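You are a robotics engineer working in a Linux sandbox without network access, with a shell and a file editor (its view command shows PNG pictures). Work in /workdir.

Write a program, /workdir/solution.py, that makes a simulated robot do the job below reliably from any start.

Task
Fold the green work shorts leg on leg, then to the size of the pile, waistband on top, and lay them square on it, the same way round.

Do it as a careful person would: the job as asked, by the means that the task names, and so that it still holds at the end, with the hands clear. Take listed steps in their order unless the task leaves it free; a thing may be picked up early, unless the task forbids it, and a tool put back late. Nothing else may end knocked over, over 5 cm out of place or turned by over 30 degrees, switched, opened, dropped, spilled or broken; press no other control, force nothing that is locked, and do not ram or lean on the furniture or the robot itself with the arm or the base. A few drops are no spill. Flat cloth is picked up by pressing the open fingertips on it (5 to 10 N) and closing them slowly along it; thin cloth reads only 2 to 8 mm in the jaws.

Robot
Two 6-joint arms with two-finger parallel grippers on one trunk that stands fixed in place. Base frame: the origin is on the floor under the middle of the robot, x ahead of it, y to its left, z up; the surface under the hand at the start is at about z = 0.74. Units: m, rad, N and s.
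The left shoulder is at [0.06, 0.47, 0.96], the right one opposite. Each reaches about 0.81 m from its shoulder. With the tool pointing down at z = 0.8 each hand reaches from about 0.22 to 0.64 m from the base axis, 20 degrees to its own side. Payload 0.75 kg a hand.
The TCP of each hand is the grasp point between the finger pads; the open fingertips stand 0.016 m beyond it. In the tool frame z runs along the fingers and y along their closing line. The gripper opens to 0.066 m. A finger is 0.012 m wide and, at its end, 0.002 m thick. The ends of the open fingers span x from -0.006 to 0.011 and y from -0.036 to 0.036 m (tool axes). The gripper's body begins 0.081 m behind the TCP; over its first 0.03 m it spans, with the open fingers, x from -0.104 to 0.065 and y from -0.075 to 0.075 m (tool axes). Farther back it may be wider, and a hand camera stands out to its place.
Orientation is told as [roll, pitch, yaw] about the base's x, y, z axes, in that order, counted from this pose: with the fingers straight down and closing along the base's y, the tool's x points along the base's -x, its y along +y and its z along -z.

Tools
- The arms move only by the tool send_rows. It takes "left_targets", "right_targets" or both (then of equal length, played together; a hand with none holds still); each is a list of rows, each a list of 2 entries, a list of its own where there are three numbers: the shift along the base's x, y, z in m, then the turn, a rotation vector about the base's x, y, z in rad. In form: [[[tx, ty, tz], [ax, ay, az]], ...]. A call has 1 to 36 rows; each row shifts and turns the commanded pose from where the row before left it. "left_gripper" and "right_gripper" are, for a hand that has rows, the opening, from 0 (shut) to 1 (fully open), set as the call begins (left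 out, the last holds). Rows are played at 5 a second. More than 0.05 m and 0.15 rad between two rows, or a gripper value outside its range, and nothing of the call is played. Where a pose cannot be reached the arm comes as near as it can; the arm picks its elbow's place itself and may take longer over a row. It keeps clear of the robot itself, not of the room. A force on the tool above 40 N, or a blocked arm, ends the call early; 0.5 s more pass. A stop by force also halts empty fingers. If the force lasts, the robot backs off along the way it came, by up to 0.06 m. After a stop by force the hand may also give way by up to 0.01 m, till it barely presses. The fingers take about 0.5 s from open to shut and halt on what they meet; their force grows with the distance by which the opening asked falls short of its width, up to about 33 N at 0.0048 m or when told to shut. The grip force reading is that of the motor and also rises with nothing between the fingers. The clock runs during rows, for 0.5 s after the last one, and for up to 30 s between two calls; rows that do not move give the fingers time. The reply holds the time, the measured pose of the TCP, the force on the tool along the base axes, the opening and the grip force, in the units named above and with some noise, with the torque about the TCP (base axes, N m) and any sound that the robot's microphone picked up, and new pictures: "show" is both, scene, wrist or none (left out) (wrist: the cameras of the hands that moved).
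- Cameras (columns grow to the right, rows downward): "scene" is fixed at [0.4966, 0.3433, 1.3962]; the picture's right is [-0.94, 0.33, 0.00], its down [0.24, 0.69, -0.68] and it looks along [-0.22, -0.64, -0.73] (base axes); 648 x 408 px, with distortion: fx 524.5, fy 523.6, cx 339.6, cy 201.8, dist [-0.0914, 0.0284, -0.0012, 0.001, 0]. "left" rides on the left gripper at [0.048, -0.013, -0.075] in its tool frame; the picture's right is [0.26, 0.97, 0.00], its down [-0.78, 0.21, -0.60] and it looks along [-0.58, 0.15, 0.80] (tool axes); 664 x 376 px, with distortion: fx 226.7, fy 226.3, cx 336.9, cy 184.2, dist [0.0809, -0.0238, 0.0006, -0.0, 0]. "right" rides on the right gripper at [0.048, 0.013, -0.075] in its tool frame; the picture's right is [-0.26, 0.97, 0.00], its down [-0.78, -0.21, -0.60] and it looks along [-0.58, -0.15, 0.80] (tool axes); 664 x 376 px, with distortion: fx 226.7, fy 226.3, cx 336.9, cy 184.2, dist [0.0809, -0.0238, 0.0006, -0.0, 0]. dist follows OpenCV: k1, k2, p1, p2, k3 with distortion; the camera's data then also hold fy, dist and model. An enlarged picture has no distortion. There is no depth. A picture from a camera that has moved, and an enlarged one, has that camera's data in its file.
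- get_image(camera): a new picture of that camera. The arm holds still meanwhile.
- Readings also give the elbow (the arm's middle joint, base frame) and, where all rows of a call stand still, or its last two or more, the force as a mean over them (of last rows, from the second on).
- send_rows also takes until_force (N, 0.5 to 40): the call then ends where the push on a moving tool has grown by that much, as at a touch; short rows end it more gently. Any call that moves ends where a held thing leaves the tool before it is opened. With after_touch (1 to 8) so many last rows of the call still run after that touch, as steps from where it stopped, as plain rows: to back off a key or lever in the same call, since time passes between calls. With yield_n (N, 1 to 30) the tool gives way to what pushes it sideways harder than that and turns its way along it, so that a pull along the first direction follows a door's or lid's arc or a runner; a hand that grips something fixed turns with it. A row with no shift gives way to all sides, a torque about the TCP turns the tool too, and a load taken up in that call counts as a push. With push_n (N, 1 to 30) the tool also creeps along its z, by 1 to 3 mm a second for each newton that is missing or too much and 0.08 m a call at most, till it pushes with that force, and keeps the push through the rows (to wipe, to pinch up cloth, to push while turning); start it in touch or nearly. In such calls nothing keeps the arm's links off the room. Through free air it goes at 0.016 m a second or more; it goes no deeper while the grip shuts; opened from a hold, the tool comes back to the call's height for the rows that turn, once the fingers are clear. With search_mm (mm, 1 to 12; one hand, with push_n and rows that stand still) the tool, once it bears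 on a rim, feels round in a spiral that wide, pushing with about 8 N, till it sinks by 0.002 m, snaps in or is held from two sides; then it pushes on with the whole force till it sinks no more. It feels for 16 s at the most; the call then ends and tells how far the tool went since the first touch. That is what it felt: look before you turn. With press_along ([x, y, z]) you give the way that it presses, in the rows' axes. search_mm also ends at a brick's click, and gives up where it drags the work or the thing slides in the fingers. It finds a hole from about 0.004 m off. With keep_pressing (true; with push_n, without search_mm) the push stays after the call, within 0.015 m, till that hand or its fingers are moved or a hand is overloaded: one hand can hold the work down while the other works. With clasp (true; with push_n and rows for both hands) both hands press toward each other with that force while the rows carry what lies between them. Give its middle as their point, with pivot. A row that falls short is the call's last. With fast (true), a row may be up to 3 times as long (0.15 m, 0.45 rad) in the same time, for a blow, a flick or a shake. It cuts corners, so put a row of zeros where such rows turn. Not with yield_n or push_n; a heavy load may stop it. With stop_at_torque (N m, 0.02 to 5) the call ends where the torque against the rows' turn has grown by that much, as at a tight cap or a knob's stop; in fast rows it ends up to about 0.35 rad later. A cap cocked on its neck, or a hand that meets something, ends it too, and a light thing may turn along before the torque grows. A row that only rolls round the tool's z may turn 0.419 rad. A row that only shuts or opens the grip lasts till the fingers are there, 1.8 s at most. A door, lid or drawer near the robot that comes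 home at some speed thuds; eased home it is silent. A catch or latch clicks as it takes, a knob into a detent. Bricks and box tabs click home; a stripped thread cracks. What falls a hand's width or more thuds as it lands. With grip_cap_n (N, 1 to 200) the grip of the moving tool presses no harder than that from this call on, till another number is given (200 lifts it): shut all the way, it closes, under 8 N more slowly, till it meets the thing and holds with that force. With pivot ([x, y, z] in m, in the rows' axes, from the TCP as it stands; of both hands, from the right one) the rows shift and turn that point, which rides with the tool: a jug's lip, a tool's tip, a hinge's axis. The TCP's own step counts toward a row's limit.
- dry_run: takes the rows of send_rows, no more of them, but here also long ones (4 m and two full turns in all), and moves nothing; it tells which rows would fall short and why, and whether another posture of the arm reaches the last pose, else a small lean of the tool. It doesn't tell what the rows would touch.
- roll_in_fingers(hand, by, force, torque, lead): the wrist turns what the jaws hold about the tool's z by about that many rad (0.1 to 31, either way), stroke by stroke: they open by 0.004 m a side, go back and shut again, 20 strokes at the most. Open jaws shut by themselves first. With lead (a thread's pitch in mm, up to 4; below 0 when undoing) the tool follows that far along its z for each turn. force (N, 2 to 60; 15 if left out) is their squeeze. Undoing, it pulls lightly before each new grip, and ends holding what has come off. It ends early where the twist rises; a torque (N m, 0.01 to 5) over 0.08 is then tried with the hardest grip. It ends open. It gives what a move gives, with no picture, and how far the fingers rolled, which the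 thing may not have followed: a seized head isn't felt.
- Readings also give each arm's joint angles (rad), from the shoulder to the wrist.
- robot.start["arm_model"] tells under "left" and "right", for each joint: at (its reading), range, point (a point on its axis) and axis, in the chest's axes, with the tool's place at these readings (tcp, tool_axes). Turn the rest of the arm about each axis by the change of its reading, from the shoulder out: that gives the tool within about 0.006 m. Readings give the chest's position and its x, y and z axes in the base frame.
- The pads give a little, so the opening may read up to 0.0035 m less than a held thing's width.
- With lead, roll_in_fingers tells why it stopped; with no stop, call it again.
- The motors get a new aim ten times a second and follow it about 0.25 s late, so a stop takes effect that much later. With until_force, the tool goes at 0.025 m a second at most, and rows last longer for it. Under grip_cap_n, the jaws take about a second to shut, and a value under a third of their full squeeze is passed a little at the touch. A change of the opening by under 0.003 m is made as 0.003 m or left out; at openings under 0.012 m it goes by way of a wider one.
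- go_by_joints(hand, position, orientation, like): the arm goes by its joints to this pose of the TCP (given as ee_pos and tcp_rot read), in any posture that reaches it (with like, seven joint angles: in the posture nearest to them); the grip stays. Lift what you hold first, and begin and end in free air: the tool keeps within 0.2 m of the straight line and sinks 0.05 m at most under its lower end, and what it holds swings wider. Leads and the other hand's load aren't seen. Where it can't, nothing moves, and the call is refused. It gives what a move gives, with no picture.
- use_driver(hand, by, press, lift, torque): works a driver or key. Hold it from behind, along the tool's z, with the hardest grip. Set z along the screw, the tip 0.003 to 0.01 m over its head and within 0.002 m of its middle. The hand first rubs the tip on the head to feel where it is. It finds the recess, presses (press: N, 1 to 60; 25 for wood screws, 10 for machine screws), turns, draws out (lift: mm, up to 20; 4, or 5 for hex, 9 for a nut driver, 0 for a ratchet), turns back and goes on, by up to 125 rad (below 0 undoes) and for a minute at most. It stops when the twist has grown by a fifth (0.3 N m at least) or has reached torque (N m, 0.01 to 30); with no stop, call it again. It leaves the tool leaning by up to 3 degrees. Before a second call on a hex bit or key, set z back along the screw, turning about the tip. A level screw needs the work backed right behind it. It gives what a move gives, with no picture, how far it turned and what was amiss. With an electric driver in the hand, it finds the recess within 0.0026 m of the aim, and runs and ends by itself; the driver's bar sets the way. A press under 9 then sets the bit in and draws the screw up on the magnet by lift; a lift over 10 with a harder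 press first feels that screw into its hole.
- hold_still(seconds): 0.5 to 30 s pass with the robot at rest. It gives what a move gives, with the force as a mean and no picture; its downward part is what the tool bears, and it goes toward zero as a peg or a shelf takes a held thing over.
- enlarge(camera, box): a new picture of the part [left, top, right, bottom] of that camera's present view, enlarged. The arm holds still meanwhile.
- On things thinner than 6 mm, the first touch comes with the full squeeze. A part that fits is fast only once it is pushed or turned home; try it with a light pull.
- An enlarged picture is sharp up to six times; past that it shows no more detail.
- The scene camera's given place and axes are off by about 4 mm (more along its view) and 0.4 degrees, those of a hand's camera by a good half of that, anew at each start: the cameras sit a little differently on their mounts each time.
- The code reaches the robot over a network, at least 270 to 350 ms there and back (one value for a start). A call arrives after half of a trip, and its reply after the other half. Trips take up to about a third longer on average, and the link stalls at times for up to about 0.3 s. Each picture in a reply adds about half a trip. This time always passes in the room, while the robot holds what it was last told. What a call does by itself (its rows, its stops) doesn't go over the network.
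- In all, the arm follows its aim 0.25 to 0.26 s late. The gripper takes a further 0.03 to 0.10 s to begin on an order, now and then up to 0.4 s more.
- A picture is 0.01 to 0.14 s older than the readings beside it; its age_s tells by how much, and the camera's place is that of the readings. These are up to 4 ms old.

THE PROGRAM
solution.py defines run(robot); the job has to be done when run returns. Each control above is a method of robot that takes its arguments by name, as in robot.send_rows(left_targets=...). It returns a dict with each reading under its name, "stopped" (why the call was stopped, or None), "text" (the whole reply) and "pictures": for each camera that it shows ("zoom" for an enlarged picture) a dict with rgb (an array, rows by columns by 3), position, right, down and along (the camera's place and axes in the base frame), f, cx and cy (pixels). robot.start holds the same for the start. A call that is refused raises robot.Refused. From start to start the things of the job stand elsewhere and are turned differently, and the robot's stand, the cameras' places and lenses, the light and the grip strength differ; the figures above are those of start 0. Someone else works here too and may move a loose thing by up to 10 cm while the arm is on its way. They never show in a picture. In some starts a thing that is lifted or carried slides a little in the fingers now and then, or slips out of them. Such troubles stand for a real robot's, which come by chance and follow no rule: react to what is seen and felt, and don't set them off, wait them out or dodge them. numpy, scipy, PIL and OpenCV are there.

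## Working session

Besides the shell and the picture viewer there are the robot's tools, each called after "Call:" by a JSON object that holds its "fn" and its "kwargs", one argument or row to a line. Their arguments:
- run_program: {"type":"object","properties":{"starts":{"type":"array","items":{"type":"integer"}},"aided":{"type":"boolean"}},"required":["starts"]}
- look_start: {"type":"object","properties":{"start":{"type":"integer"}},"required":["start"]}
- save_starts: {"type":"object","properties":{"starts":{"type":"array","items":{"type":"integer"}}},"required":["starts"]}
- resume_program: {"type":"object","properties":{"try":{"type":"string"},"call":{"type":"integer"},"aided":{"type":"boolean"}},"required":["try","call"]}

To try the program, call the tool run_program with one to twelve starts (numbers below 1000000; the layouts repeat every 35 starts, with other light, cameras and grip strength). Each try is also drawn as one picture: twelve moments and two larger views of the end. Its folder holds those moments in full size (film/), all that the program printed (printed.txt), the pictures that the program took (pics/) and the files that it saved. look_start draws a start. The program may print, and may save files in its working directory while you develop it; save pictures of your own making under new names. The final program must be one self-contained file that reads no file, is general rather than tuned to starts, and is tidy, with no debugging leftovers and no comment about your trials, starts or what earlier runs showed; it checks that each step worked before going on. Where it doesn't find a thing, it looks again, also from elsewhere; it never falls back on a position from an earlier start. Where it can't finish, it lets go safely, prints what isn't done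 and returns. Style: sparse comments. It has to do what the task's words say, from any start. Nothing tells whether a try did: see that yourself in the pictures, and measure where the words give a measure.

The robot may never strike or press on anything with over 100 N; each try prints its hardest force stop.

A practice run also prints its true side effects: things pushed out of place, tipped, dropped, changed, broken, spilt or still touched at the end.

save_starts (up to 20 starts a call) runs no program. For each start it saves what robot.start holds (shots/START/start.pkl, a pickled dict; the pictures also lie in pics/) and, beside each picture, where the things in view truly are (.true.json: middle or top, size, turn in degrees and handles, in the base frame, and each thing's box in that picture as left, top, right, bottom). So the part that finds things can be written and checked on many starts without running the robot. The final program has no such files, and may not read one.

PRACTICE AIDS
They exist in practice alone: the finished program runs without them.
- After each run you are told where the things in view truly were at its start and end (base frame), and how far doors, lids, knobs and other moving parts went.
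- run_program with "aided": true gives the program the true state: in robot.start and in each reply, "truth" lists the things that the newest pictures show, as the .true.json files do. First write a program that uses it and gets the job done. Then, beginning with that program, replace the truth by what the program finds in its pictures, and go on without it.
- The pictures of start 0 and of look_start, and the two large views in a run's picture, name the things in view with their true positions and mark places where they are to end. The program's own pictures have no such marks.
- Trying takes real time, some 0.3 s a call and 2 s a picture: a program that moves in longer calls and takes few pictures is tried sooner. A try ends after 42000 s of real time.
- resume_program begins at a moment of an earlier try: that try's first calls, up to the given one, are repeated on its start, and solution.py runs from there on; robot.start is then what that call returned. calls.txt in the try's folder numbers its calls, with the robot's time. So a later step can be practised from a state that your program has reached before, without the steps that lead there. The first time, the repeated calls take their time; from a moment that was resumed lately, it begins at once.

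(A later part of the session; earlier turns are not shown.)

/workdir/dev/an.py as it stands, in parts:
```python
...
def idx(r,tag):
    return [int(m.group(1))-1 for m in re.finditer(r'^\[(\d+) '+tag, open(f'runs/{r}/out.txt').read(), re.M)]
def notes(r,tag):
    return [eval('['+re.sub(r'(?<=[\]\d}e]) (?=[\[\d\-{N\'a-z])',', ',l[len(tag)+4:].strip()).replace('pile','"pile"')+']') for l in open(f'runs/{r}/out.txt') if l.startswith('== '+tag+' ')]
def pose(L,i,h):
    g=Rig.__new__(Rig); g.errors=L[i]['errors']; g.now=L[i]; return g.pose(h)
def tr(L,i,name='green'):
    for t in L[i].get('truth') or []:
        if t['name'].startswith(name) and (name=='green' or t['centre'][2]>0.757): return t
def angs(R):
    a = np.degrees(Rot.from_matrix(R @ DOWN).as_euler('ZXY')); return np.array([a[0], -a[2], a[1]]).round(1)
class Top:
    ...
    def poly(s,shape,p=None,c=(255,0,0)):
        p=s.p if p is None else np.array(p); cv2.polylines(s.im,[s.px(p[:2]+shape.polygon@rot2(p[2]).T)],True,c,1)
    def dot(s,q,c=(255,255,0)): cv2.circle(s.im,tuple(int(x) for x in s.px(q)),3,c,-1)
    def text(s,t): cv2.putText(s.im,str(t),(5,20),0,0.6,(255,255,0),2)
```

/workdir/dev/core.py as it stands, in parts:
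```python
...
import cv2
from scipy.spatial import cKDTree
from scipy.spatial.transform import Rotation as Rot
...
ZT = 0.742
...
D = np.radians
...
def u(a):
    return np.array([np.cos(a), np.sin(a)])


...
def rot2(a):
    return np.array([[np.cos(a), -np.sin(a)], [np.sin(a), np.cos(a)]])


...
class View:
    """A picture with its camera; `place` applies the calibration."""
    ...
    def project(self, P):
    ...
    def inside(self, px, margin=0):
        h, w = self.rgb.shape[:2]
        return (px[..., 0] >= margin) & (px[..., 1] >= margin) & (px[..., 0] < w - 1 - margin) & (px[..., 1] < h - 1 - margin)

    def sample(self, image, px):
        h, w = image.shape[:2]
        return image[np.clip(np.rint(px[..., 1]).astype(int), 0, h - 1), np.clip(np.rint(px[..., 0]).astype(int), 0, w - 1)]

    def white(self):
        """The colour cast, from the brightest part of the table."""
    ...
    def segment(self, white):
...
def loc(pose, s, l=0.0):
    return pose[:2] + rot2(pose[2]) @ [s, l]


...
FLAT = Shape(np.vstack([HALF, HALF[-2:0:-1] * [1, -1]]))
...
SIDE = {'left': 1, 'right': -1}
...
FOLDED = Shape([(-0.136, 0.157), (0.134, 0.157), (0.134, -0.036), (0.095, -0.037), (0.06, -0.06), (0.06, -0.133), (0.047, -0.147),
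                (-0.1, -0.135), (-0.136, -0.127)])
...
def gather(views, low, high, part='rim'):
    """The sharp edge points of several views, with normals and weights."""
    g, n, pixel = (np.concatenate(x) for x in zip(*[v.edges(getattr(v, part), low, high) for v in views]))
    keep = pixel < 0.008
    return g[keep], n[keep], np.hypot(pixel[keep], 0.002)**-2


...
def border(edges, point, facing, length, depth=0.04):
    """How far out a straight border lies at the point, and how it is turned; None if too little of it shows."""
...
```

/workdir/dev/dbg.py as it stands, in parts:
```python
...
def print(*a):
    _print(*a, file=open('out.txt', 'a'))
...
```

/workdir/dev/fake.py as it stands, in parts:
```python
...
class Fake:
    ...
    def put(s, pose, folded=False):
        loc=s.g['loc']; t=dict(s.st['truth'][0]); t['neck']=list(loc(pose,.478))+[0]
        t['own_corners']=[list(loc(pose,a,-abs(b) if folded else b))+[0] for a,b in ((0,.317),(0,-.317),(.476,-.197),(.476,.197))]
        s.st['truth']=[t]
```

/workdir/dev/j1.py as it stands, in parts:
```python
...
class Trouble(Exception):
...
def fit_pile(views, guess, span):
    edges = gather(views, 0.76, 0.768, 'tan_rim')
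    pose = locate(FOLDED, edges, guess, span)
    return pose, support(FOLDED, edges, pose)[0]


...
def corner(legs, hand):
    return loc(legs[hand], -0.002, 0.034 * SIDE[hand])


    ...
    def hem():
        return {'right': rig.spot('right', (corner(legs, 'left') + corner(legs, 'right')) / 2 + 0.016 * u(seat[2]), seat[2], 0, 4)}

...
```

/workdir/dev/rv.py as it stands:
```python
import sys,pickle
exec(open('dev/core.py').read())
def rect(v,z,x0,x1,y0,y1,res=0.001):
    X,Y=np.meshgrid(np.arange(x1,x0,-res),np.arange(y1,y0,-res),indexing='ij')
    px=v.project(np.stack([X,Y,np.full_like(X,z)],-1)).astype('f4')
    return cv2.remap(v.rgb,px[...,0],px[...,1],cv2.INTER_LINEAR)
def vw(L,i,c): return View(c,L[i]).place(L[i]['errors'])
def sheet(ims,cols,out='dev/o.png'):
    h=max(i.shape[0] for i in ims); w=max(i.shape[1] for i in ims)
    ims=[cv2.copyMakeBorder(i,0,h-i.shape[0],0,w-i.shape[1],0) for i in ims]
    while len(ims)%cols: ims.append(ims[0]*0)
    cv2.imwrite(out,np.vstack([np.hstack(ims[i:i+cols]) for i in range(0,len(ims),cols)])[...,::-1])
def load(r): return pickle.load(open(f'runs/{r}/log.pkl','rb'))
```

```bash
cd /workdir; for n in 17 31 10 0 28 26; do echo "## $n"; awk '/^\[/{tag=$2} /^    [lr] /{ if (tag ~ /hover<take|hover<fold|press<pinch|stay<pinch/) print tag, $0}' runs/016_start$n/out.txt | sed -E 's/ +/ /g; s/Tx.*//' | cut -c1-150; done | head -75
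```

```text
## 17
hover<take_hems] r [0.296 0.105 0.779] [23.6 15.9 -0.1] err [ 2. -3. 6.] [ 0. 0.1 -0.2] F [-1.7, -6.8, 3.2] 
press<pinch] r [0.3 0.099 0.744] [23.6 13.1 0.5] err [-1. 5. -3.] [-0.5 -1.1 -0.1] F [0.7, 4.9, 14.7] 
stay<pinch] r [0.301 0.099 0.744] [23.4 12.8 -0.1] err [-0. 5. 8.] [-0.5 -0.8 0. ] F [-6.3, -14.6, 10.8] 
hover<fold_legs] l [0.658 0.232 0.772] [21.8 22.9 0.9] err [-5. 2. -1.] [-1. 1.1 0. ] F [-18.3, 10.2, 5.0] 
press<pinch] l [0.668 0.227 0.746] [20.7 25.7 -0.7] err [ 5. -2. -1.] [ 1. -1.7 0.4] F [-5.5, 2.5, 10.5] 
stay<pinch] l [0.669 0.226 0.746] [21.1 25.6 -0.4] err [ 6. -3. 8.] [ 1.3 -1.6 0.1] F [-17.7, 9.5, 9.8] 
hover<fold_across] l [0.289 0.024 0.771] [167.5 6.1 -2.2] err [ 3. 2. -2.] [ 2.2 -2.1 -0.1] F [-2.5, 7.2, 3.7] 
hover<fold_across] r [ 0.495 -0.026 0.767] [-8.6 19.6 -0.8] err [-1. -2. -6.] [ 0.8 0.4 -0.1] F [-14.9, -17.8, 2.2] 
press<pinch] l [0.289 0.018 0.746] [167.9 3.3 0.8] err [ 2. -4. -1.] [-0.8 0.7 -0.3] F [-2.3, 5.4, 14.6] 
press<pinch] r [ 0.499 -0.02 0.744] [-8. 21.2 0.7] err [ 4. 4. -3.] [-0.8 -1.2 -0.1] F [7.5, 10.7, 11.1] 
stay<pinch] l [0.289 0.018 0.746] [168. 3. -0.1] err [ 2. -4. 8.] [-0.9 1. -0.4] F [0.5, 0.9, 10.5] 
stay<pinch] r [ 0.499 -0.018 0.744] [-8.5 21.2 0.1] err [4. 5. 8.] [-0.9 -1.2 0.2] F [-5.6, -6.9, 9.7] 
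## 31
hover<take_hems] r [0.261 0.026 0.781] [17.5 0.4 -0.3] err [ 5. -1. 8.] [ 0.3 -0.4 -0.1] F [2.1, 3.5, 3.8] 
press<pinch] r [0.252 0.04 0.744] [16.7 -3.3 0.4] err [ 3. 1. -3.] [-0.5 -0.7 0.7] F [-5.7, -18.3, 15.6] 
stay<pinch] r [0.251 0.042 0.744] [16.9 -3.3 1.1] err [2. 4. 8.] [-1.1 -0.7 0.5] F [1.7, 2.1, 12.8] 
hover<fold_legs] l [0.636 0.16 0.772] [ 7.3 34.9 0.7] err [-3. 3. -1.] [-0.5 1.1 0.5] F [-9.6, 7.0, 3.5] 
press<pinch] l [0.644 0.154 0.756] [ 6.9 37.3 -0.5] err [ 5. -3. 9.] [ 0.8 -1.3 0.1] F [-12.8, 10.7, 15.4] 
stay<pinch] l [0.644 0.153 0.756] [ 7.4 37.4 -0.4] err [ 5. -4. 8.] [ 0.9 -1.4 -0.2] F [-3.7, 3.2, 11.6] 
hover<fold_across] l [0.295 0.003 0.772] [167. 5.3 -1.1] err [ 4. -0. -1.] [ 1. -1.3 -0.4] F [1.9, -3.0, 4.4] 
hover<fold_across] r [ 0.496 -0.049 0.765] [-13.5 9.8 -0.6] err [-4. -2. -8.] [0.7 0.2 0.1] F [-15.6, -16.8, 2.7] 
press<pinch] l [0.294 0. 0.749] [167.2 3.6 0.5] err [ 2. -3. 2.] [-0.5 0.4 -0.5] F [2.7, -2.7, 16.6] 
press<pinch] r [ 0.503 -0.042 0.747] [-13.1 10.6 0.9] err [ 3. 5. -0.] [-0.9 -0.6 -0.1] F [-16.4, -17.7, 11.0] 
stay<pinch] l [0.294 0.001 0.749] [166.7 3.4 -0.1] err [ 2. -2. 8.] [-0.4 0.5 0. ] F [0.8, -0.2, 9.7] 
stay<pinch] r [ 0.504 -0.04 0.747] [-13.1 10.6 0.3] err [3. 6. 8.] [-1.4 -0.6 -0.2] F [10.6, 10.6, 13.4] 
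## 10
hover<take_hems] r [0.263 0.103 0.78 ] [29.8 8. -0.1] err [ 1. -2. 7.] [ 0. 0. -0.1] F [2.4, 3.7, 3.4] 
press<pinch] r [0.265 0.102 0.745] [25.9 6.8 0.4] err [-0. 4. -2.] [-0.4 -0.8 -0.1] F [-7.0, -19.0, 14.5] 
stay<pinch] r [0.269 0.102 0.745] [25.7 7.3 0.6] err [4. 4. 8.] [-0.6 -1.3 0.1] F [1.0, -1.5, 11.5] 
hover<fold_legs] l [0.639 0.211 0.774] [19.8 22.9 0.4] err [-4. 2. 1.] [-0.4 1.1 0.1] F [-2.0, 2.1, 3.0] 
press<pinch] l [0.646 0.209 0.746] [19.2 24.8 -0.3] err [ 3. -1. -1.] [ 0.5 -0.8 0.3] F [-12.5, 7.5, 12.7] 
stay<pinch] l [0.648 0.207 0.746] [19.5 25.1 -0.7] err [ 5. -2. 8.] [ 0.7 -1.1 -0.1] F [-14.4, 8.9, 9.7] 
hover<fold_across] l [0.285 0.024 0.771] [167.2 5.2 -1.6] err [ 2. 3. -2.] [ 1.6 -1.2 0. ] F [-4.0, 8.0, 2.6] 
hover<fold_across] r [ 0.488 -0.029 0.764] [-8.9 15.5 -0.6] err [-3. -3. -9.] [0.6 0.5 0. ] F [-11.7, -15.8, 3.5] 
press<pinch] l [0.286 0.017 0.742] [167.7 3.2 0.7] err [ 3. -4. -5.] [-0.7 0.8 -0.4] F [2.8, -1.5, 12.3] 
press<pinch] r [ 0.495 -0.022 0.751] [-8.4 17.2 0.8] err [4. 4. 4.] [-0.8 -1.2 -0.1] F [-11.2, -14.1, 13.3] 
stay<pinch] l [0.285 0.017 0.741] [167.4 3.2 0.1] err [ 2. -4. 8.] [-0.9 0.8 -0. ] F [-1.7, 4.8, 9.5] 
stay<pinch] r [ 0.495 -0.019 0.751] [-8.6 17.5 0.1] err [4. 7. 8.] [-1.1 -1.5 -0.1] F [-7.9, -10.1, 9.4] 
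## 0
hover<take_hems] r [0.263 0.015 0.776] [20.3 -0.4 -1.2] err [-0. -5. 3.] [1.2 0.4 0. ] F [-5.2, -15.4, 2.4] 
press<pinch] r [0.266 0.025 0.741] [20.4 0.6 0.8] err [-0. 4. -6.] [-0.8 -0.6 -0.1] F [-7.1, -16.2, 13.1] 
stay<pinch] r [0.267 0.028 0.742] [20.4 1. -0.2] err [1. 6. 9.] [-1.3 -1. 0. ] F [-6.5, -14.3, 10.3] 
hover<fold_legs] l [0.638 0.167 0.774] [12.4 35. 0.7] err [-3. 4. 1.] [-0.6 1. 0.4] F [-8.9, 6.0, 4.2] 
press<pinch] l [0.645 0.161 0.749] [12. 37.1 -0.5] err [ 4. -1. 2.] [ 0.6 -1.1 -0. ] F [-13.7, 10.9, 12.9] 
stay<pinch] l [0.646 0.159 0.75 ] [12.4 37.3 -0.1] err [ 5. -3. 9.] [ 0.7 -1.3 -0.1] F [-14.0, 11.0, 10.8] 
hover<fold_across] l [0.286 0.015 0.771] [169.6 7.5 -1.7] err [ 1. 2. -2.] [ 1.7 -1.5 -0.6] F [-5.0, 10.6, 3.7] 
hover<fold_across] r [ 0.492 -0.025 0.768] [-8.4 18. 0.2] err [-2. 2. -5.] [-0.4 -0. -0.3] F [-15.2, -19.3, 3.1] 
press<pinch] l [0.287 0.009 0.745] [169.4 5.4 0.8] err [ 2. -5. -2.] [-0.8 0.6 -0.1] F [0.5, 1.0, 16.3] 
press<pinch] r [ 0.496 -0.023 0.742] [-8.6 18.6 0.4] err [ 2. 3. -5.] [-0.5 -0.6 -0. ] F [-15.6, -18.3, 9.7] 
stay<pinch] l [0.289 0.009 0.745] [169.1 5. 0.1] err [ 4. -4. 8.] [-1. 1. 0.2] F [6.0, -7.8, 12.8] 
stay<pinch] r [ 0.498 -0.021 0.743] [-8.8 19. 0.3] err [3. 6. 9.] [-0.8 -1.1 0.1] F [1.9, 2.3, 7.9] 
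## 28
hover<take_hems] r [0.266 0.025 0.781] [21.2 -0.1 -0.1] err [ 2. -2. 8.] [ 0.1 0.1 -0. ] F [1.0, 2.3, 3.8] 
press<pinch] r [0.267 0.028 0.739] [20.9 0.1 0.1] err [-0. 0. -8.] [-0.1 -0.1 0.3] F [-4.3, -10.8, 13.3] 
stay<pinch] r [0.269 0.032 0.739] [21. 0.8 0.5] err [1. 3. 8.] [-0.6 -0.8 0.1] F [-2.1, -6.2, 11.1] 
hover<fold_legs] l [0.635 0.177 0.773] [17.6 28.6 0.9] err [-5. 4. -0.] [-1. 1.4 0.1] F [-17.9, 12.2, 4.5] 
press<pinch] l [0.645 0.172 0.742] [17. 31.1 -0.6] err [ 4. -1. -5.] [ 0.6 -1.1 -0.1] F [-14.5, 9.6, 11.1] 
stay<pinch] l [0.647 0.169 0.743] [17.3 31.9 0.1] err [ 7. -4. 8.] [ 1.1 -1.9 -0.1] F [-15.9, 12.1, 10.2] 
hover<fold_across] l [0.294 0.006 0.771] [168.7 3.8 -2.3] err [ 4. 2. -2.] [ 2.3 -1.8 -0.2] F [-7.5, 15.9, 3.6] 
hover<fold_across] r [ 0.493 -0.042 0.769] [-7.5 13.8 -0.6] err [-2. -5. -4.] [ 0.6 0.2 -0.1] F [-13.9, -16.8, 2.8] 
press<pinch] l [ 0.293 -0.002 0.743] [168.8 1.3 1.1] err [ 4. -6. -4.] [-1.1 0.7 -0.1] F [1.1, -1.2, 12.4] 
press<pinch] r [ 0.499 -0.035 0.744] [-7.2 14.5 0.5] err [ 3. 2. -3.] [-0.5 -0.5 -0.1] F [-8.5, -8.3, 10.3] 
stay<pinch] l [ 0.293 -0.002 0.743] [168.6 1.3 0. ] err [ 4. -6. 8.] [-1.4 0.7 -0. ] F [-7.0, 14.1, 10.5] 
stay<pinch] r [ 0.5 -0.031 0.745] [-7.1 15.2 0.7] err [4. 6. 8.] [-1.3 -1.2 -0.2] F [-2.1, -1.7, 10.2] 
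## 26
hover<take_hems] r [0.266 0.109 0.775] [25.7 9.7 -0.8] err [ 1. -5. 2.] [ 0.8 0.3 -0. ] F [-6.7, -21.2, 3.0] 
press<pinch] r [0.263 0.107 0.743] [18.3 7. 0.6] err [-0. 6. -4.] [-0.7 -1. -0.4] F [-0.9, -2.3, 13.1] 
stay<pinch] r [0.265 0.109 0.744] [17.7 7.2 -0.4] err [1. 8. 9.] [-1.1 -1.2 0.1] F [-4.5, -14.4, 8.8] 
hover<fold_legs] l [0.639 0.208 0.772] [16.3 24.8 0.8] err [-6. 3. -1.] [-0.9 1.2 -0.1] F [-16.4, 9.2, 3.7] 
press<pinch] l [0.65 0.203 0.752] [14.9 27.6 -0.4] err [ 5. -3. 5.] [ 0.8 -1.6 0.6] F [-14.2, 7.7, 13.4] 
stay<pinch] l [0.652 0.201 0.752] [15. 28. -1.1] err [ 8. -5. 8.] [ 1.3 -2. 0.2] F [-2.2, 0.6, 10.5] 
hover<fold_across] l [0.296 0.009 0.77 ] [169.3 5.5 -1.8] err [ 4. 1. -3.] [ 1.8 -1.5 -0.1] F [-1.2, 2.8, 3.3] 
hover<fold_across] r [ 0.493 -0.03 0.769] [-6.7 10.3 -0. ] err [-1. 1. -4.] [ 0.1 -0.3 0.1] F [-16.4, -17.3, 2.3] 
press<pinch] l [0.294 0.003 0.745] [169.5 3.5 0.5] err [ 3. -4. -2.] [-0.5 0.5 -0.1] F [1.4, 1.0, 14.2] 
```

```bash
cd /workdir; cat > /tmp/b1.py <<'E'
exec(open('dev/an.py').read())
ims=[]
for n in '33 5 15 20 16 17 19 31 10 0 28 26'.split():
    r='016_start'+n; L=load(r)
    b=idx(r,'stay<pinch')[0]; c=idx(r,'take_hems<run')[-1]
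    p,R=pose(L,b,'right'); yaw=D(angs(R)[0])
    v=vw(L,c,'right')
    T=Top([v],np.r_[p[:2],yaw],ZT,-0.06,0.14,-0.2,0.2); T.dot(p); T.text(n)
    q,_=pose(L,c,'right'); print(n,q-p)
    ims.append(T.im)
sheet(ims,4)
ims=[]
for n in '33 5 15 20 16 17 19 31 10 0 28 26'.split():
    r='016_start'+n; L=load(r)
    a=idx(r,'hover<fold_legs')[0]; b=idx(r,'stay<pinch')[1]; seat=np.array(notes(r,'flat')[0][0])
    T=Top([vw(L,a,'left')],seat,ZT+0.002,0.36,0.51,-0.1,0.1,0.0005); T.poly(FLAT); T.dot(pose(L,b,'left')[0]); T.dot(loc(seat,0.44,0),(255,0,0)); T.dot(tr(L,a)['neck'],(0,255,255)); T.text(n); ims.append(T.im)
sheet(ims,4,'dev/o2.png')
E
python3 /tmp/b1.py
```

```text
33 [ 0.003 -0.007  0.064]
5 [ 0.004 -0.008  0.07 ]
15 [ 0.003 -0.007  0.068]
20 [ 0.003 -0.008  0.066]
16 [ 0.    -0.009  0.056]
17 [ 0.004 -0.008  0.056]
19 [ 0.002 -0.007  0.056]
31 [ 0.001 -0.009  0.063]
10 [-0.    -0.008  0.056]
0 [ 0.003 -0.005  0.066]
28 [ 0.004 -0.007  0.063]
26 [ 0.004 -0.008  0.059]
```

View /workdir/dev/o.png

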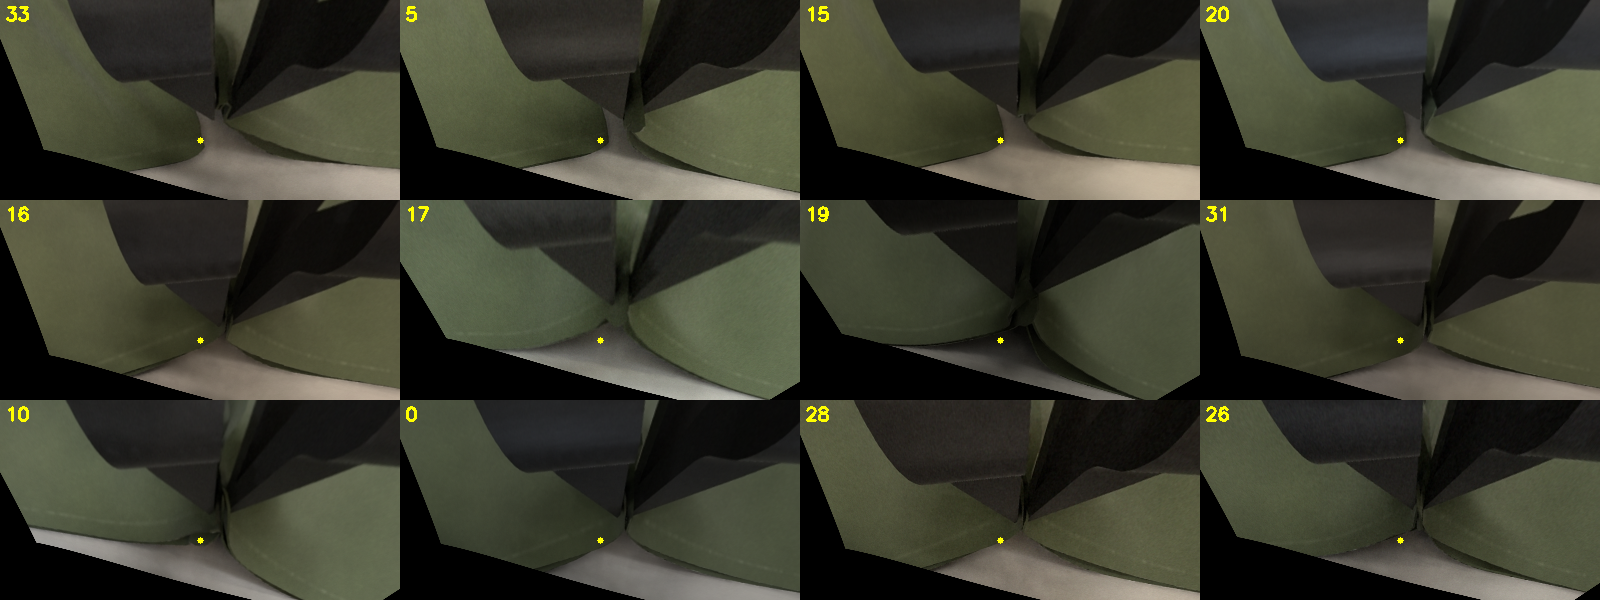

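View /workdir/dev/o2.png

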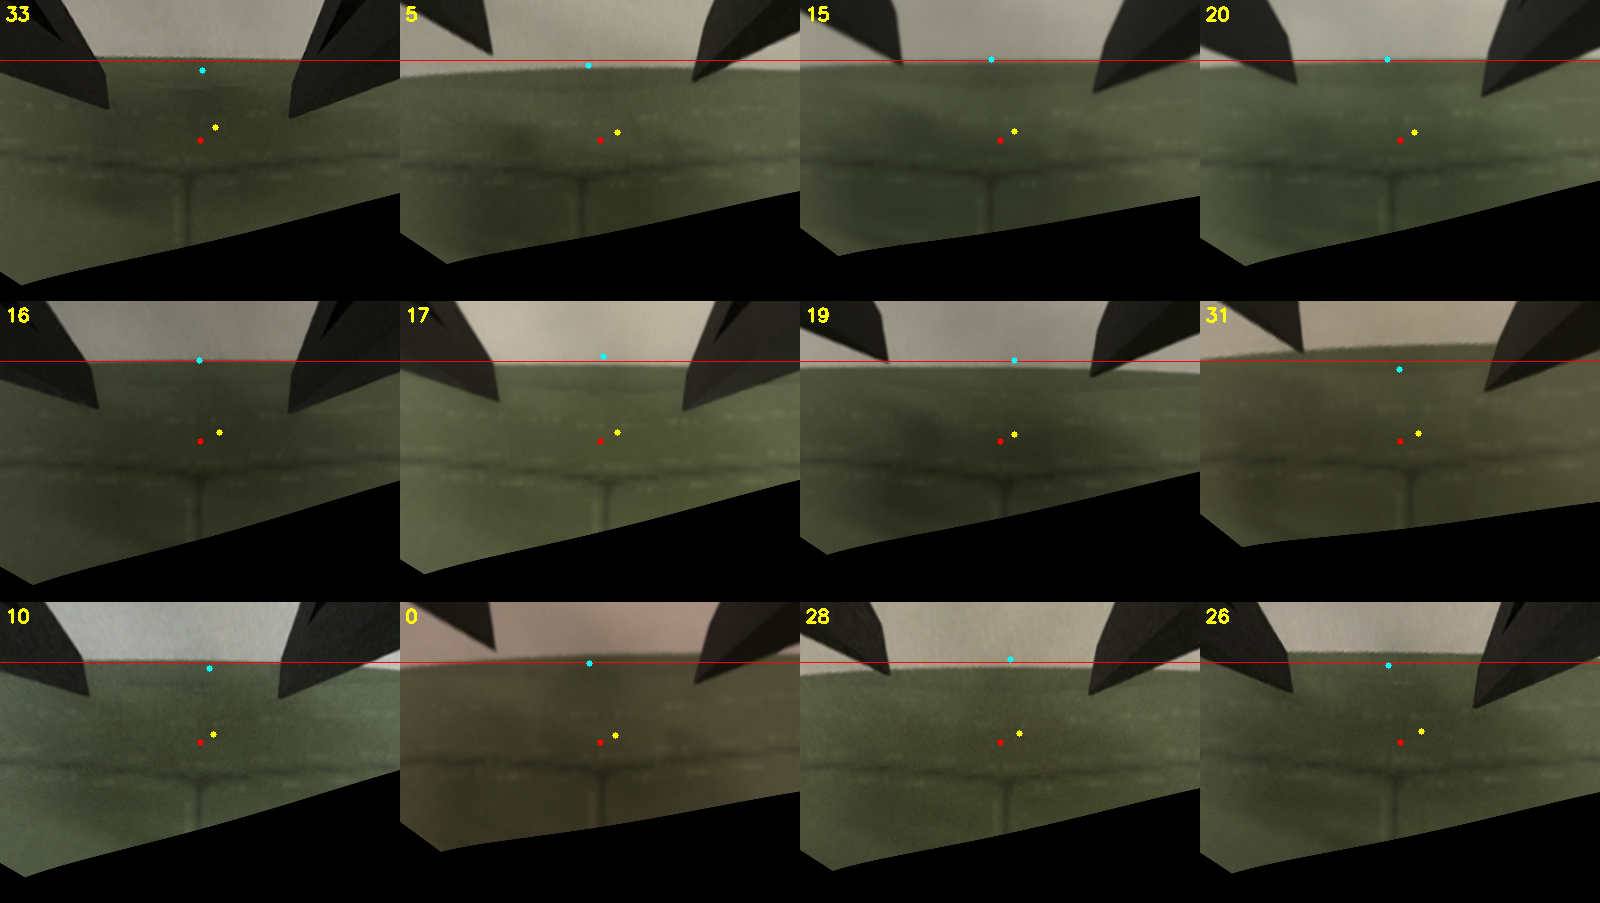

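```bash
cd /workdir; python3 - <<'E'
s=open('dev/core.py').read()
s=s.replace("from scipy.spatial import cKDTree","from scipy.ndimage import median_filter\nfrom scipy.optimize import least_squares\nfrom scipy.spatial import cKDTree")
s+='''

def seam(view, pose, length):
    """The thin line that runs ahead from near the pose: its pose there, and its contrast."""
    s, l = np.arange(0, length, 0.001), np.arange(-0.06, 0.0601, 0.0005)
    P = pose[:2] + np.stack(np.meshgrid(s, l, indexing='ij'), -1) @ rot2(pose[2]).T
    px = view.project(np.dstack([P, np.full(P.shape[:2], ZT + 0.002)])).astype('f4')
    light = cv2.remap(view.light, px[..., 0], px[..., 1], cv2.INTER_LINEAR, borderMode=cv2.BORDER_REPLICATE)
    ridge = light - median_filter(light, (1, 49), mode='nearest')
    ridge = cv2.GaussianBlur(np.minimum(np.maximum(-ridge, ridge - 0.15).clip(0), 0.3), (0, 0), 2) * view.inside(px)
    slopes = np.arange(-0.5, 0.501, 0.02)
    columns = np.clip(np.arange(len(l)) + np.rint(2000 * slopes[:, None, None] * s[:, None]).astype(int), 0, len(l) - 1)
    score = np.sqrt(ridge[np.arange(len(s))[:, None], columns]).mean(1)**2 * (abs(l) < 0.04)
    i, j = np.unravel_index(score.argmax(), score.shape)
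    weight = np.maximum(score[i] - 0.5 * score[i, j], 0) * (abs(l - l[j]) < 0.012)
    return np.r_[loc(pose, 0, weight @ l / weight.sum()), pose[2] + np.arctan(slopes[i])], score[i, j]
'''
open('dev/core.py','w').write(s)
E
cat > /tmp/b2.py <<'E'
exec(open('dev/an.py').read()); exec(open('dev/j1.py').read())
import time
def seg(L,i,c):
    start=pickle.load(open(f'shots/{n}/start.pkl','rb'))
    return vw(L,i,c).segment(View(c,start).white())
ims=[];ims2=[]
for n in '33 5 15 20 16 17 19 31 10 0 28 26'.split():
    r='016_start'+n; L=load(r)
    F=notes(r,'flat')[0]; seat=np.array(F[0]); legs={'left':np.array(F[2]),'right':np.array(F[4])}
    mid=(corner(legs,'left')+corner(legs,'right'))/2+0.014*u(seat[2]); a0=(legs['left'][2]+legs['right'][2])/2
    a=idx(r,'hover<take_hems')[0]; v=seg(L,a,'right')
    g=np.r_[mid+0.015*u(a0),a0]; t0=time.time(); line,c=seam(v,g,0.06); dt=time.time()-t0
    edges=gather([v],ZT-0.002,ZT+0.002)
    B={h:border(edges,loc(line,-0.015,0.04*k),line[2]+np.pi+k*D(6),0.06) for h,k in SIDE.items()}
    T=Top([v],g,ZT+0.002,-0.06,0.09,-0.1,0.1,0.0005); T.dot(mid,(255,0,0)); cv2.line(T.im,tuple(map(int,T.px(line[:2]))),tuple(map(int,T.px(loc(line,0.06)))),(0,255,255),1); T.text(n)
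    for q in edges[0]: 
        x,y=T.px(q)
        if 0<=x<400 and 0<=y<300: T.im[y,x]=(255,0,255)
    for h,k in SIDE.items():
        if B[h] is not None: T.dot(loc(line,-0.015,0.04*k)+B[h][0]*u(line[2]+np.pi+k*D(6)))
    ims.append(T.im)
    a=idx(r,'hover<fold_legs')[0]; v=seg(L,a,'left'); g=np.r_[loc(seat,0.42),seat[2]+np.pi]; l2,c2=seam(v,g,0.026)
    T=Top([v],seat,ZT+0.002,0.36,0.51,-0.1,0.1,0.0005); cv2.line(T.im,tuple(map(int,T.px(l2[:2]))),tuple(map(int,T.px(loc(l2,0.03)))),(0,255,255),1); ims2.append(T.im)
    cc=idx(r,'take_hems<run')[-1]; v=seg(L,cc,'right'); p,R=pose(L,cc,'right')
    fr=[]
    for k in(1,-1):
        P=np.array([(x,k*y,0) for x in np.arange(0.0,0.013,0.002) for y in np.arange(0.006,0.017,0.002)])@R.T+p
        fr.append(v.sample(v.green,v.project(P)).mean())
    print(n,round(c,3),round(c2,3),round(dt,2),B,np.array(fr))
sheet(ims,4); sheet(ims2,4,'dev/o2.png')
E
python3 /tmp/b2.py
```

```text
33 0.171 0.156 0.02 {'left': None, 'right': array([ 0.001, -0.006])} [0.238 0.524]
5 0.151 0.15 0.02 {'left': array([-0.001,  0.018]), 'right': array([0.004, 0.086])} [0.595 0.905]
15 0.235 0.162 0.03 {'left': array([-0.006, -0.039]), 'right': array([0.002, 0.05 ])} [0.381 0.833]
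20 0.199 0.155 0.04 {'left': array([-0.004,  0.004]), 'right': array([0.003, 0.057])} [0.619 0.81 ]
16 0.279 0.158 0.02 {'left': array([-0.005,  0.032]), 'right': array([-0.001, -0.019])} [0.929 0.619]
17 0.215 0.146 0.03 {'left': None, 'right': array([-0.006,  0.179])} [0.81  0.667]
19 0.179 0.086 0.02 {'left': None, 'right': None} [0.857 0.381]
31 0.217 0.132 0.02 {'left': array([ 0.007, -0.018]), 'right': array([0.006, 0.059])} [0.952 0.762]
10 0.25 0.138 0.01 {'left': array([ 0.017, -0.149]), 'right': array([-0.002,  0.072])} [0.905 0.905]
0 0.268 0.112 0.02 {'left': array([0.004, 0.055]), 'right': array([ 0.003, -0.044])} [1.    0.833]
28 0.265 0.16 0.01 {'left': array([0.003, 0.059]), 'right': array([ 0.002, -0.027])} [0.857 0.714]
26 0.219 0.158 0.02 {'left': array([ 0.015, -0.117]), 'right': array([-0.   ,  0.085])} [0.881 0.738]
```

View /workdir/dev/o.png

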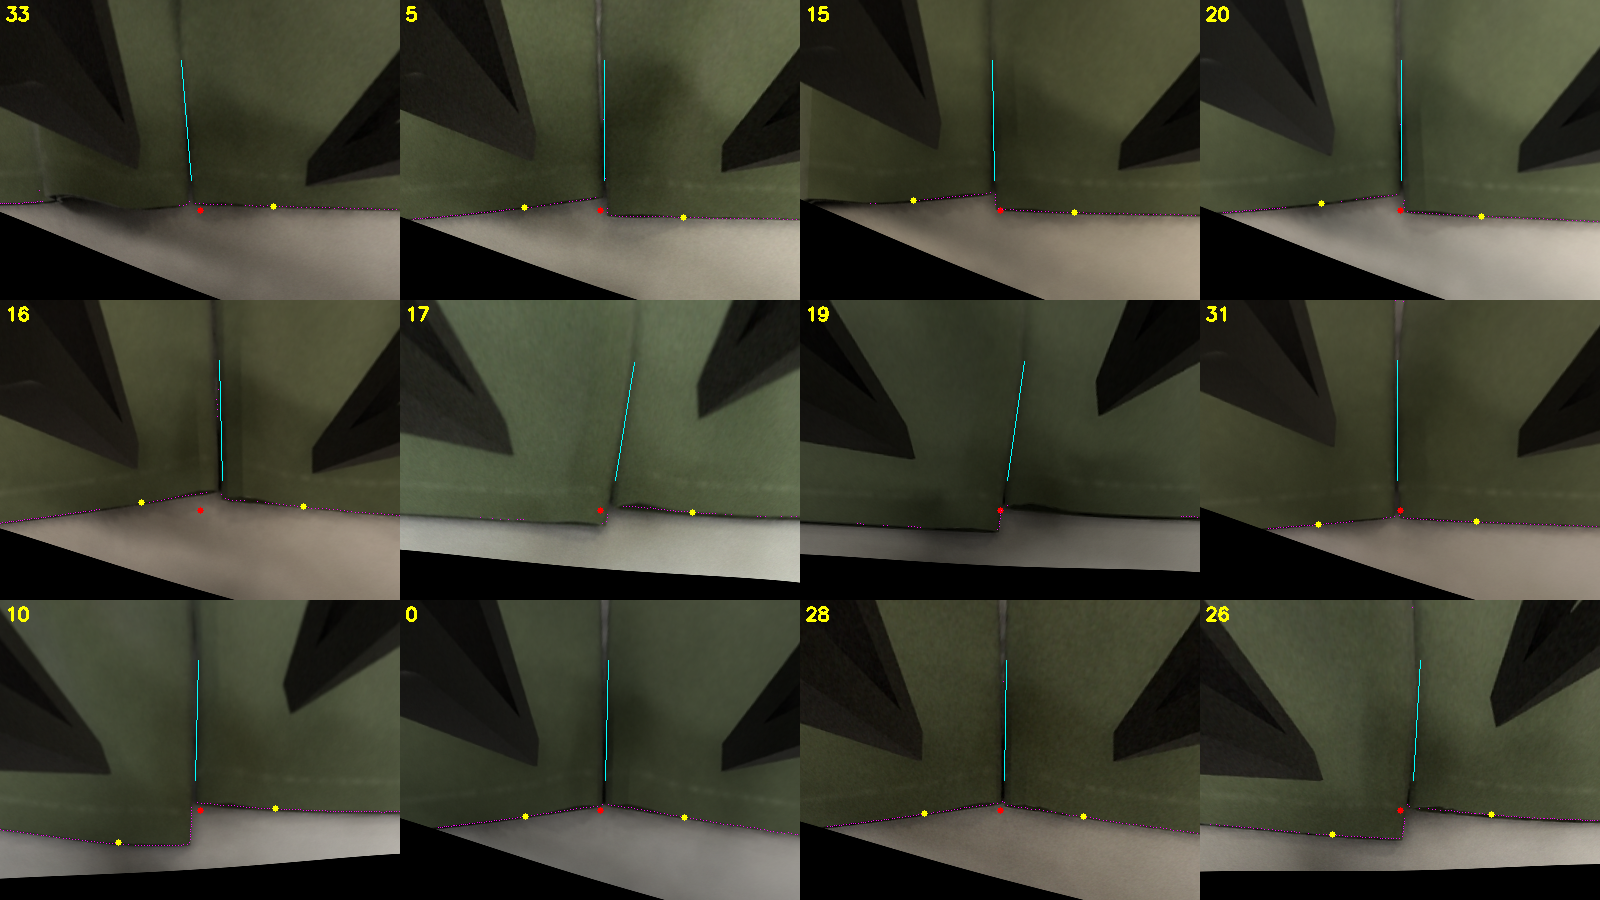

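View /workdir/dev/o2.png

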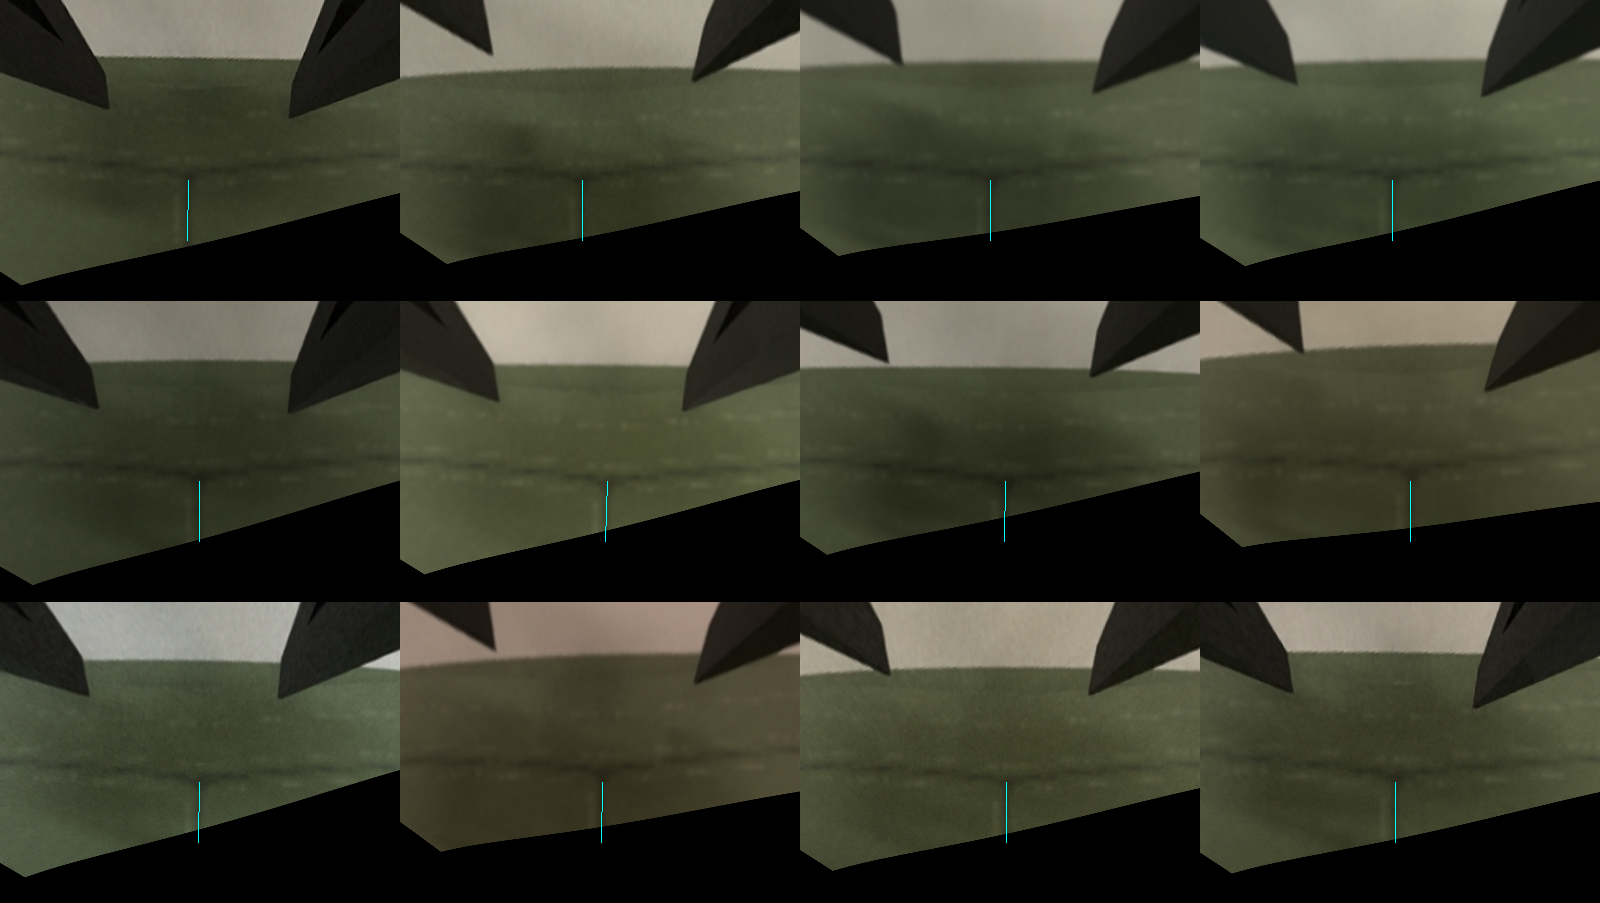

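```bash
cd /workdir; cat > /tmp/b3.py <<'E'
exec(open('dev/an.py').read()); exec(open('dev/j1.py').read())
def seg(L,i,c):
    start=pickle.load(open(f'shots/{n}/start.pkl','rb'))
    return vw(L,i,c).segment(View(c,start).white())
ims=[]
for n in '17 31 10 0 28 26'.split():
    r='016_start'+n; L=load(r); I=idx(r,'lay_on_pile<run')[:4]
    P=tr(L,1,'folded'); pt=np.r_[P['centre'][:2],D(P['yaw']+90)]; pile=np.array(notes(r,'halved')[0][4])
    out=[]
    for i in I[:2]:
        p,s=fit_pile([seg(L,i,'left')],pile,(0.03,0.03,0.1)); out.append(((p-pt)*[1000,1000,57.3]).round(0).tolist()+[round(s,2)])
    print(n,'right est',((pile-pt)*[1000,1000,57.3]).round(1),'left',out,'neck z',[tr(L,i)['neck'][2] for i in I])
    for i in I[2:]:
        v=seg(L,i,'left'); T=Top([v],pt,0.775,-0.22,0.3,-0.2,0.3,0.00125); T.poly(FOLDED); t=tr(L,i)
        for q in t['corners']+[t['neck']]+t['own_corners']: T.dot(q)
        T.dot(pose(L,i,'right')[0],(0,0,255))
        g,nn,px=v.edges(v.rim,0.775,0.775)
        for x,y in T.px(g):
            if 0<=x<400 and 0<=y<416: cv2.circle(T.im,(int(x),int(y)),1,(255,0,255),-1)
        T.text(n); ims.append(T.im)
sheet(ims,4)
E
python3 /tmp/b3.py
```

```text
17 right est [-3.5  2.2 -1. ] left [[-1.0, 58.0, -6.0, 0.06], [-2.0, -1.0, -2.0, 0.13]] neck z [0.753, 0.753, 0.75, 0.781]
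31 right est [ 1.7 -0.8 -0.9] left [[-53.0, -56.0, -1.0, 0.0], [-43.0, 16.0, -1.0, 0.1]] neck z [0.765, 0.765, 0.763, 0.79]
10 right est [ 3.  -1.3 -0.4] left [[-11.0, 7.0, 3.0, 0.1], [5.0, -7.0, -1.0, 0.21]] neck z [0.756, 0.756, 0.752, 0.769]
0 right est [ 1.6 -0.7 -0.2] left [[-53.0, -56.0, -0.0, 0.0], [-53.0, 34.0, 3.0, 0.07]] neck z [0.752, 0.752, 0.75, 0.774]
28 right est [ 1.8 -0.6  0.2] left [[7.0, 4.0, 3.0, 0.12], [3.0, 4.0, 4.0, 0.1]] neck z [0.75, 0.75, 0.748, 0.779]
26 right est [-0.2 -1.8 -0.9] left [[-3.0, -20.0, -1.0, 0.14], [-3.0, 12.0, -2.0, 0.3]] neck z [0.754, 0.754, 0.749, 0.787]
```

View /workdir/dev/o.png

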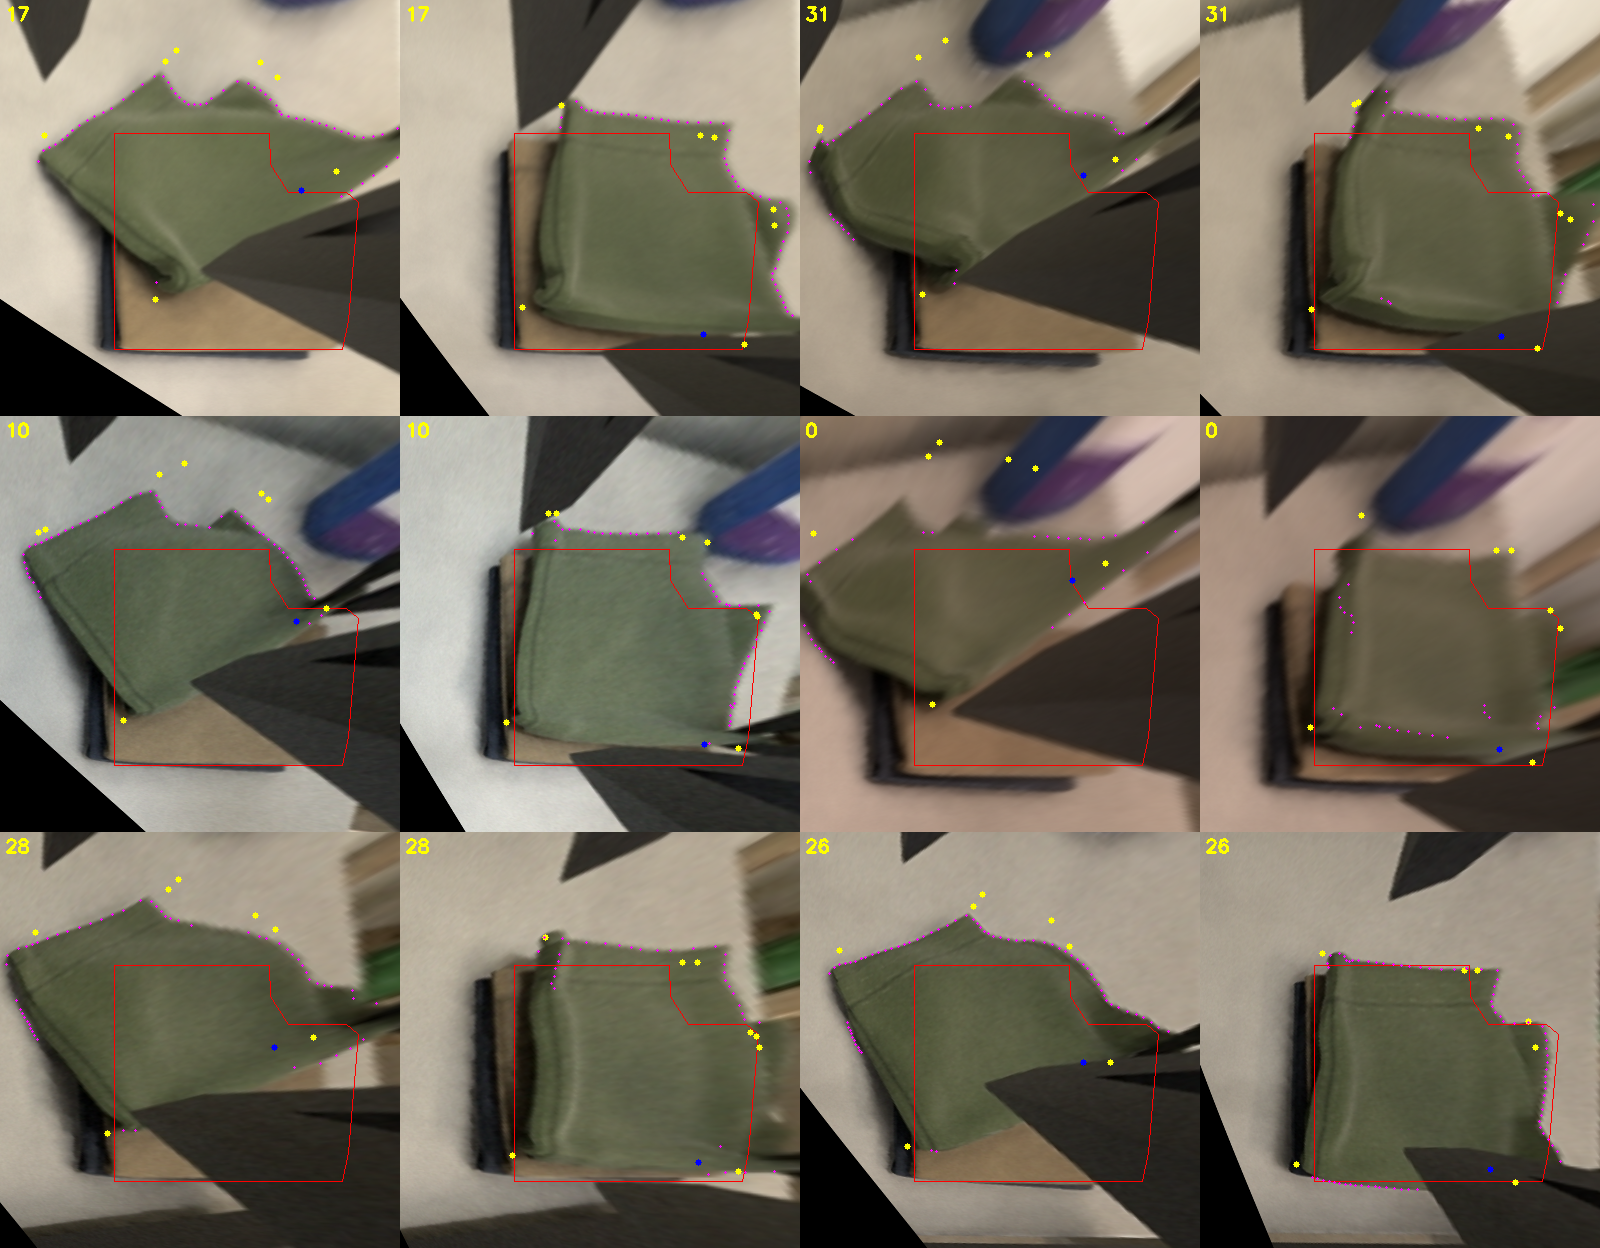

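```bash
cd /workdir; cat > /tmp/b4.py <<'E'
import json,glob,numpy as np,pickle,os
out={}
for n in range(35):
    T={}
    for f in glob.glob(f'shots/{n}/pics/*.true.json'):
        d=json.load(open(f)); d=d if isinstance(d,list) else d.get('things',d)
        for t in d:
            T[(t['name'],round(t['centre'][2],2))]=t
    for r in glob.glob(f'runs/01[0-9]_start{n}/log.pkl'):
        for e in pickle.load(open(r,'rb')):
            for t in e.get('truth') or []: T.setdefault((t['name'],round(t['centre'][2],2)),t)
    g=[t for t in T.values() if t['name'].startswith('green')][0]; hem=np.mean(g['own_corners'][:2],0)
    p=[t for t in T.values() if t['name'].startswith('folded') and t['centre'][2]>0.757]
    o=[(t['name'][:7],t['centre'][:2],t.get('size'),t.get('yaw')) for t in T.values() if not t['name'].startswith(('green','folded','lid'))]
    print(n,hem[:2].round(2),p and (p[0]['centre'][:2],p[0]['yaw']+90),o)
    out[n]=(hem[:2],p and np.r_[p[0]['centre'][:2],np.radians(p[0]['yaw']+90)],o)
pickle.dump(out,open('dev/layouts.pkl','wb'))
E
python3 /tmp/b4.py
```

```text
Traceback (most recent call last):
  File "/tmp/b4.py", line 11, in <module>
    for t in e.get('truth') or []: T.setdefault((t['name'],round(t['centre'][2],2)),t)
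             ^^^^^
AttributeError: 'tuple' object has no attribute 'get'
```

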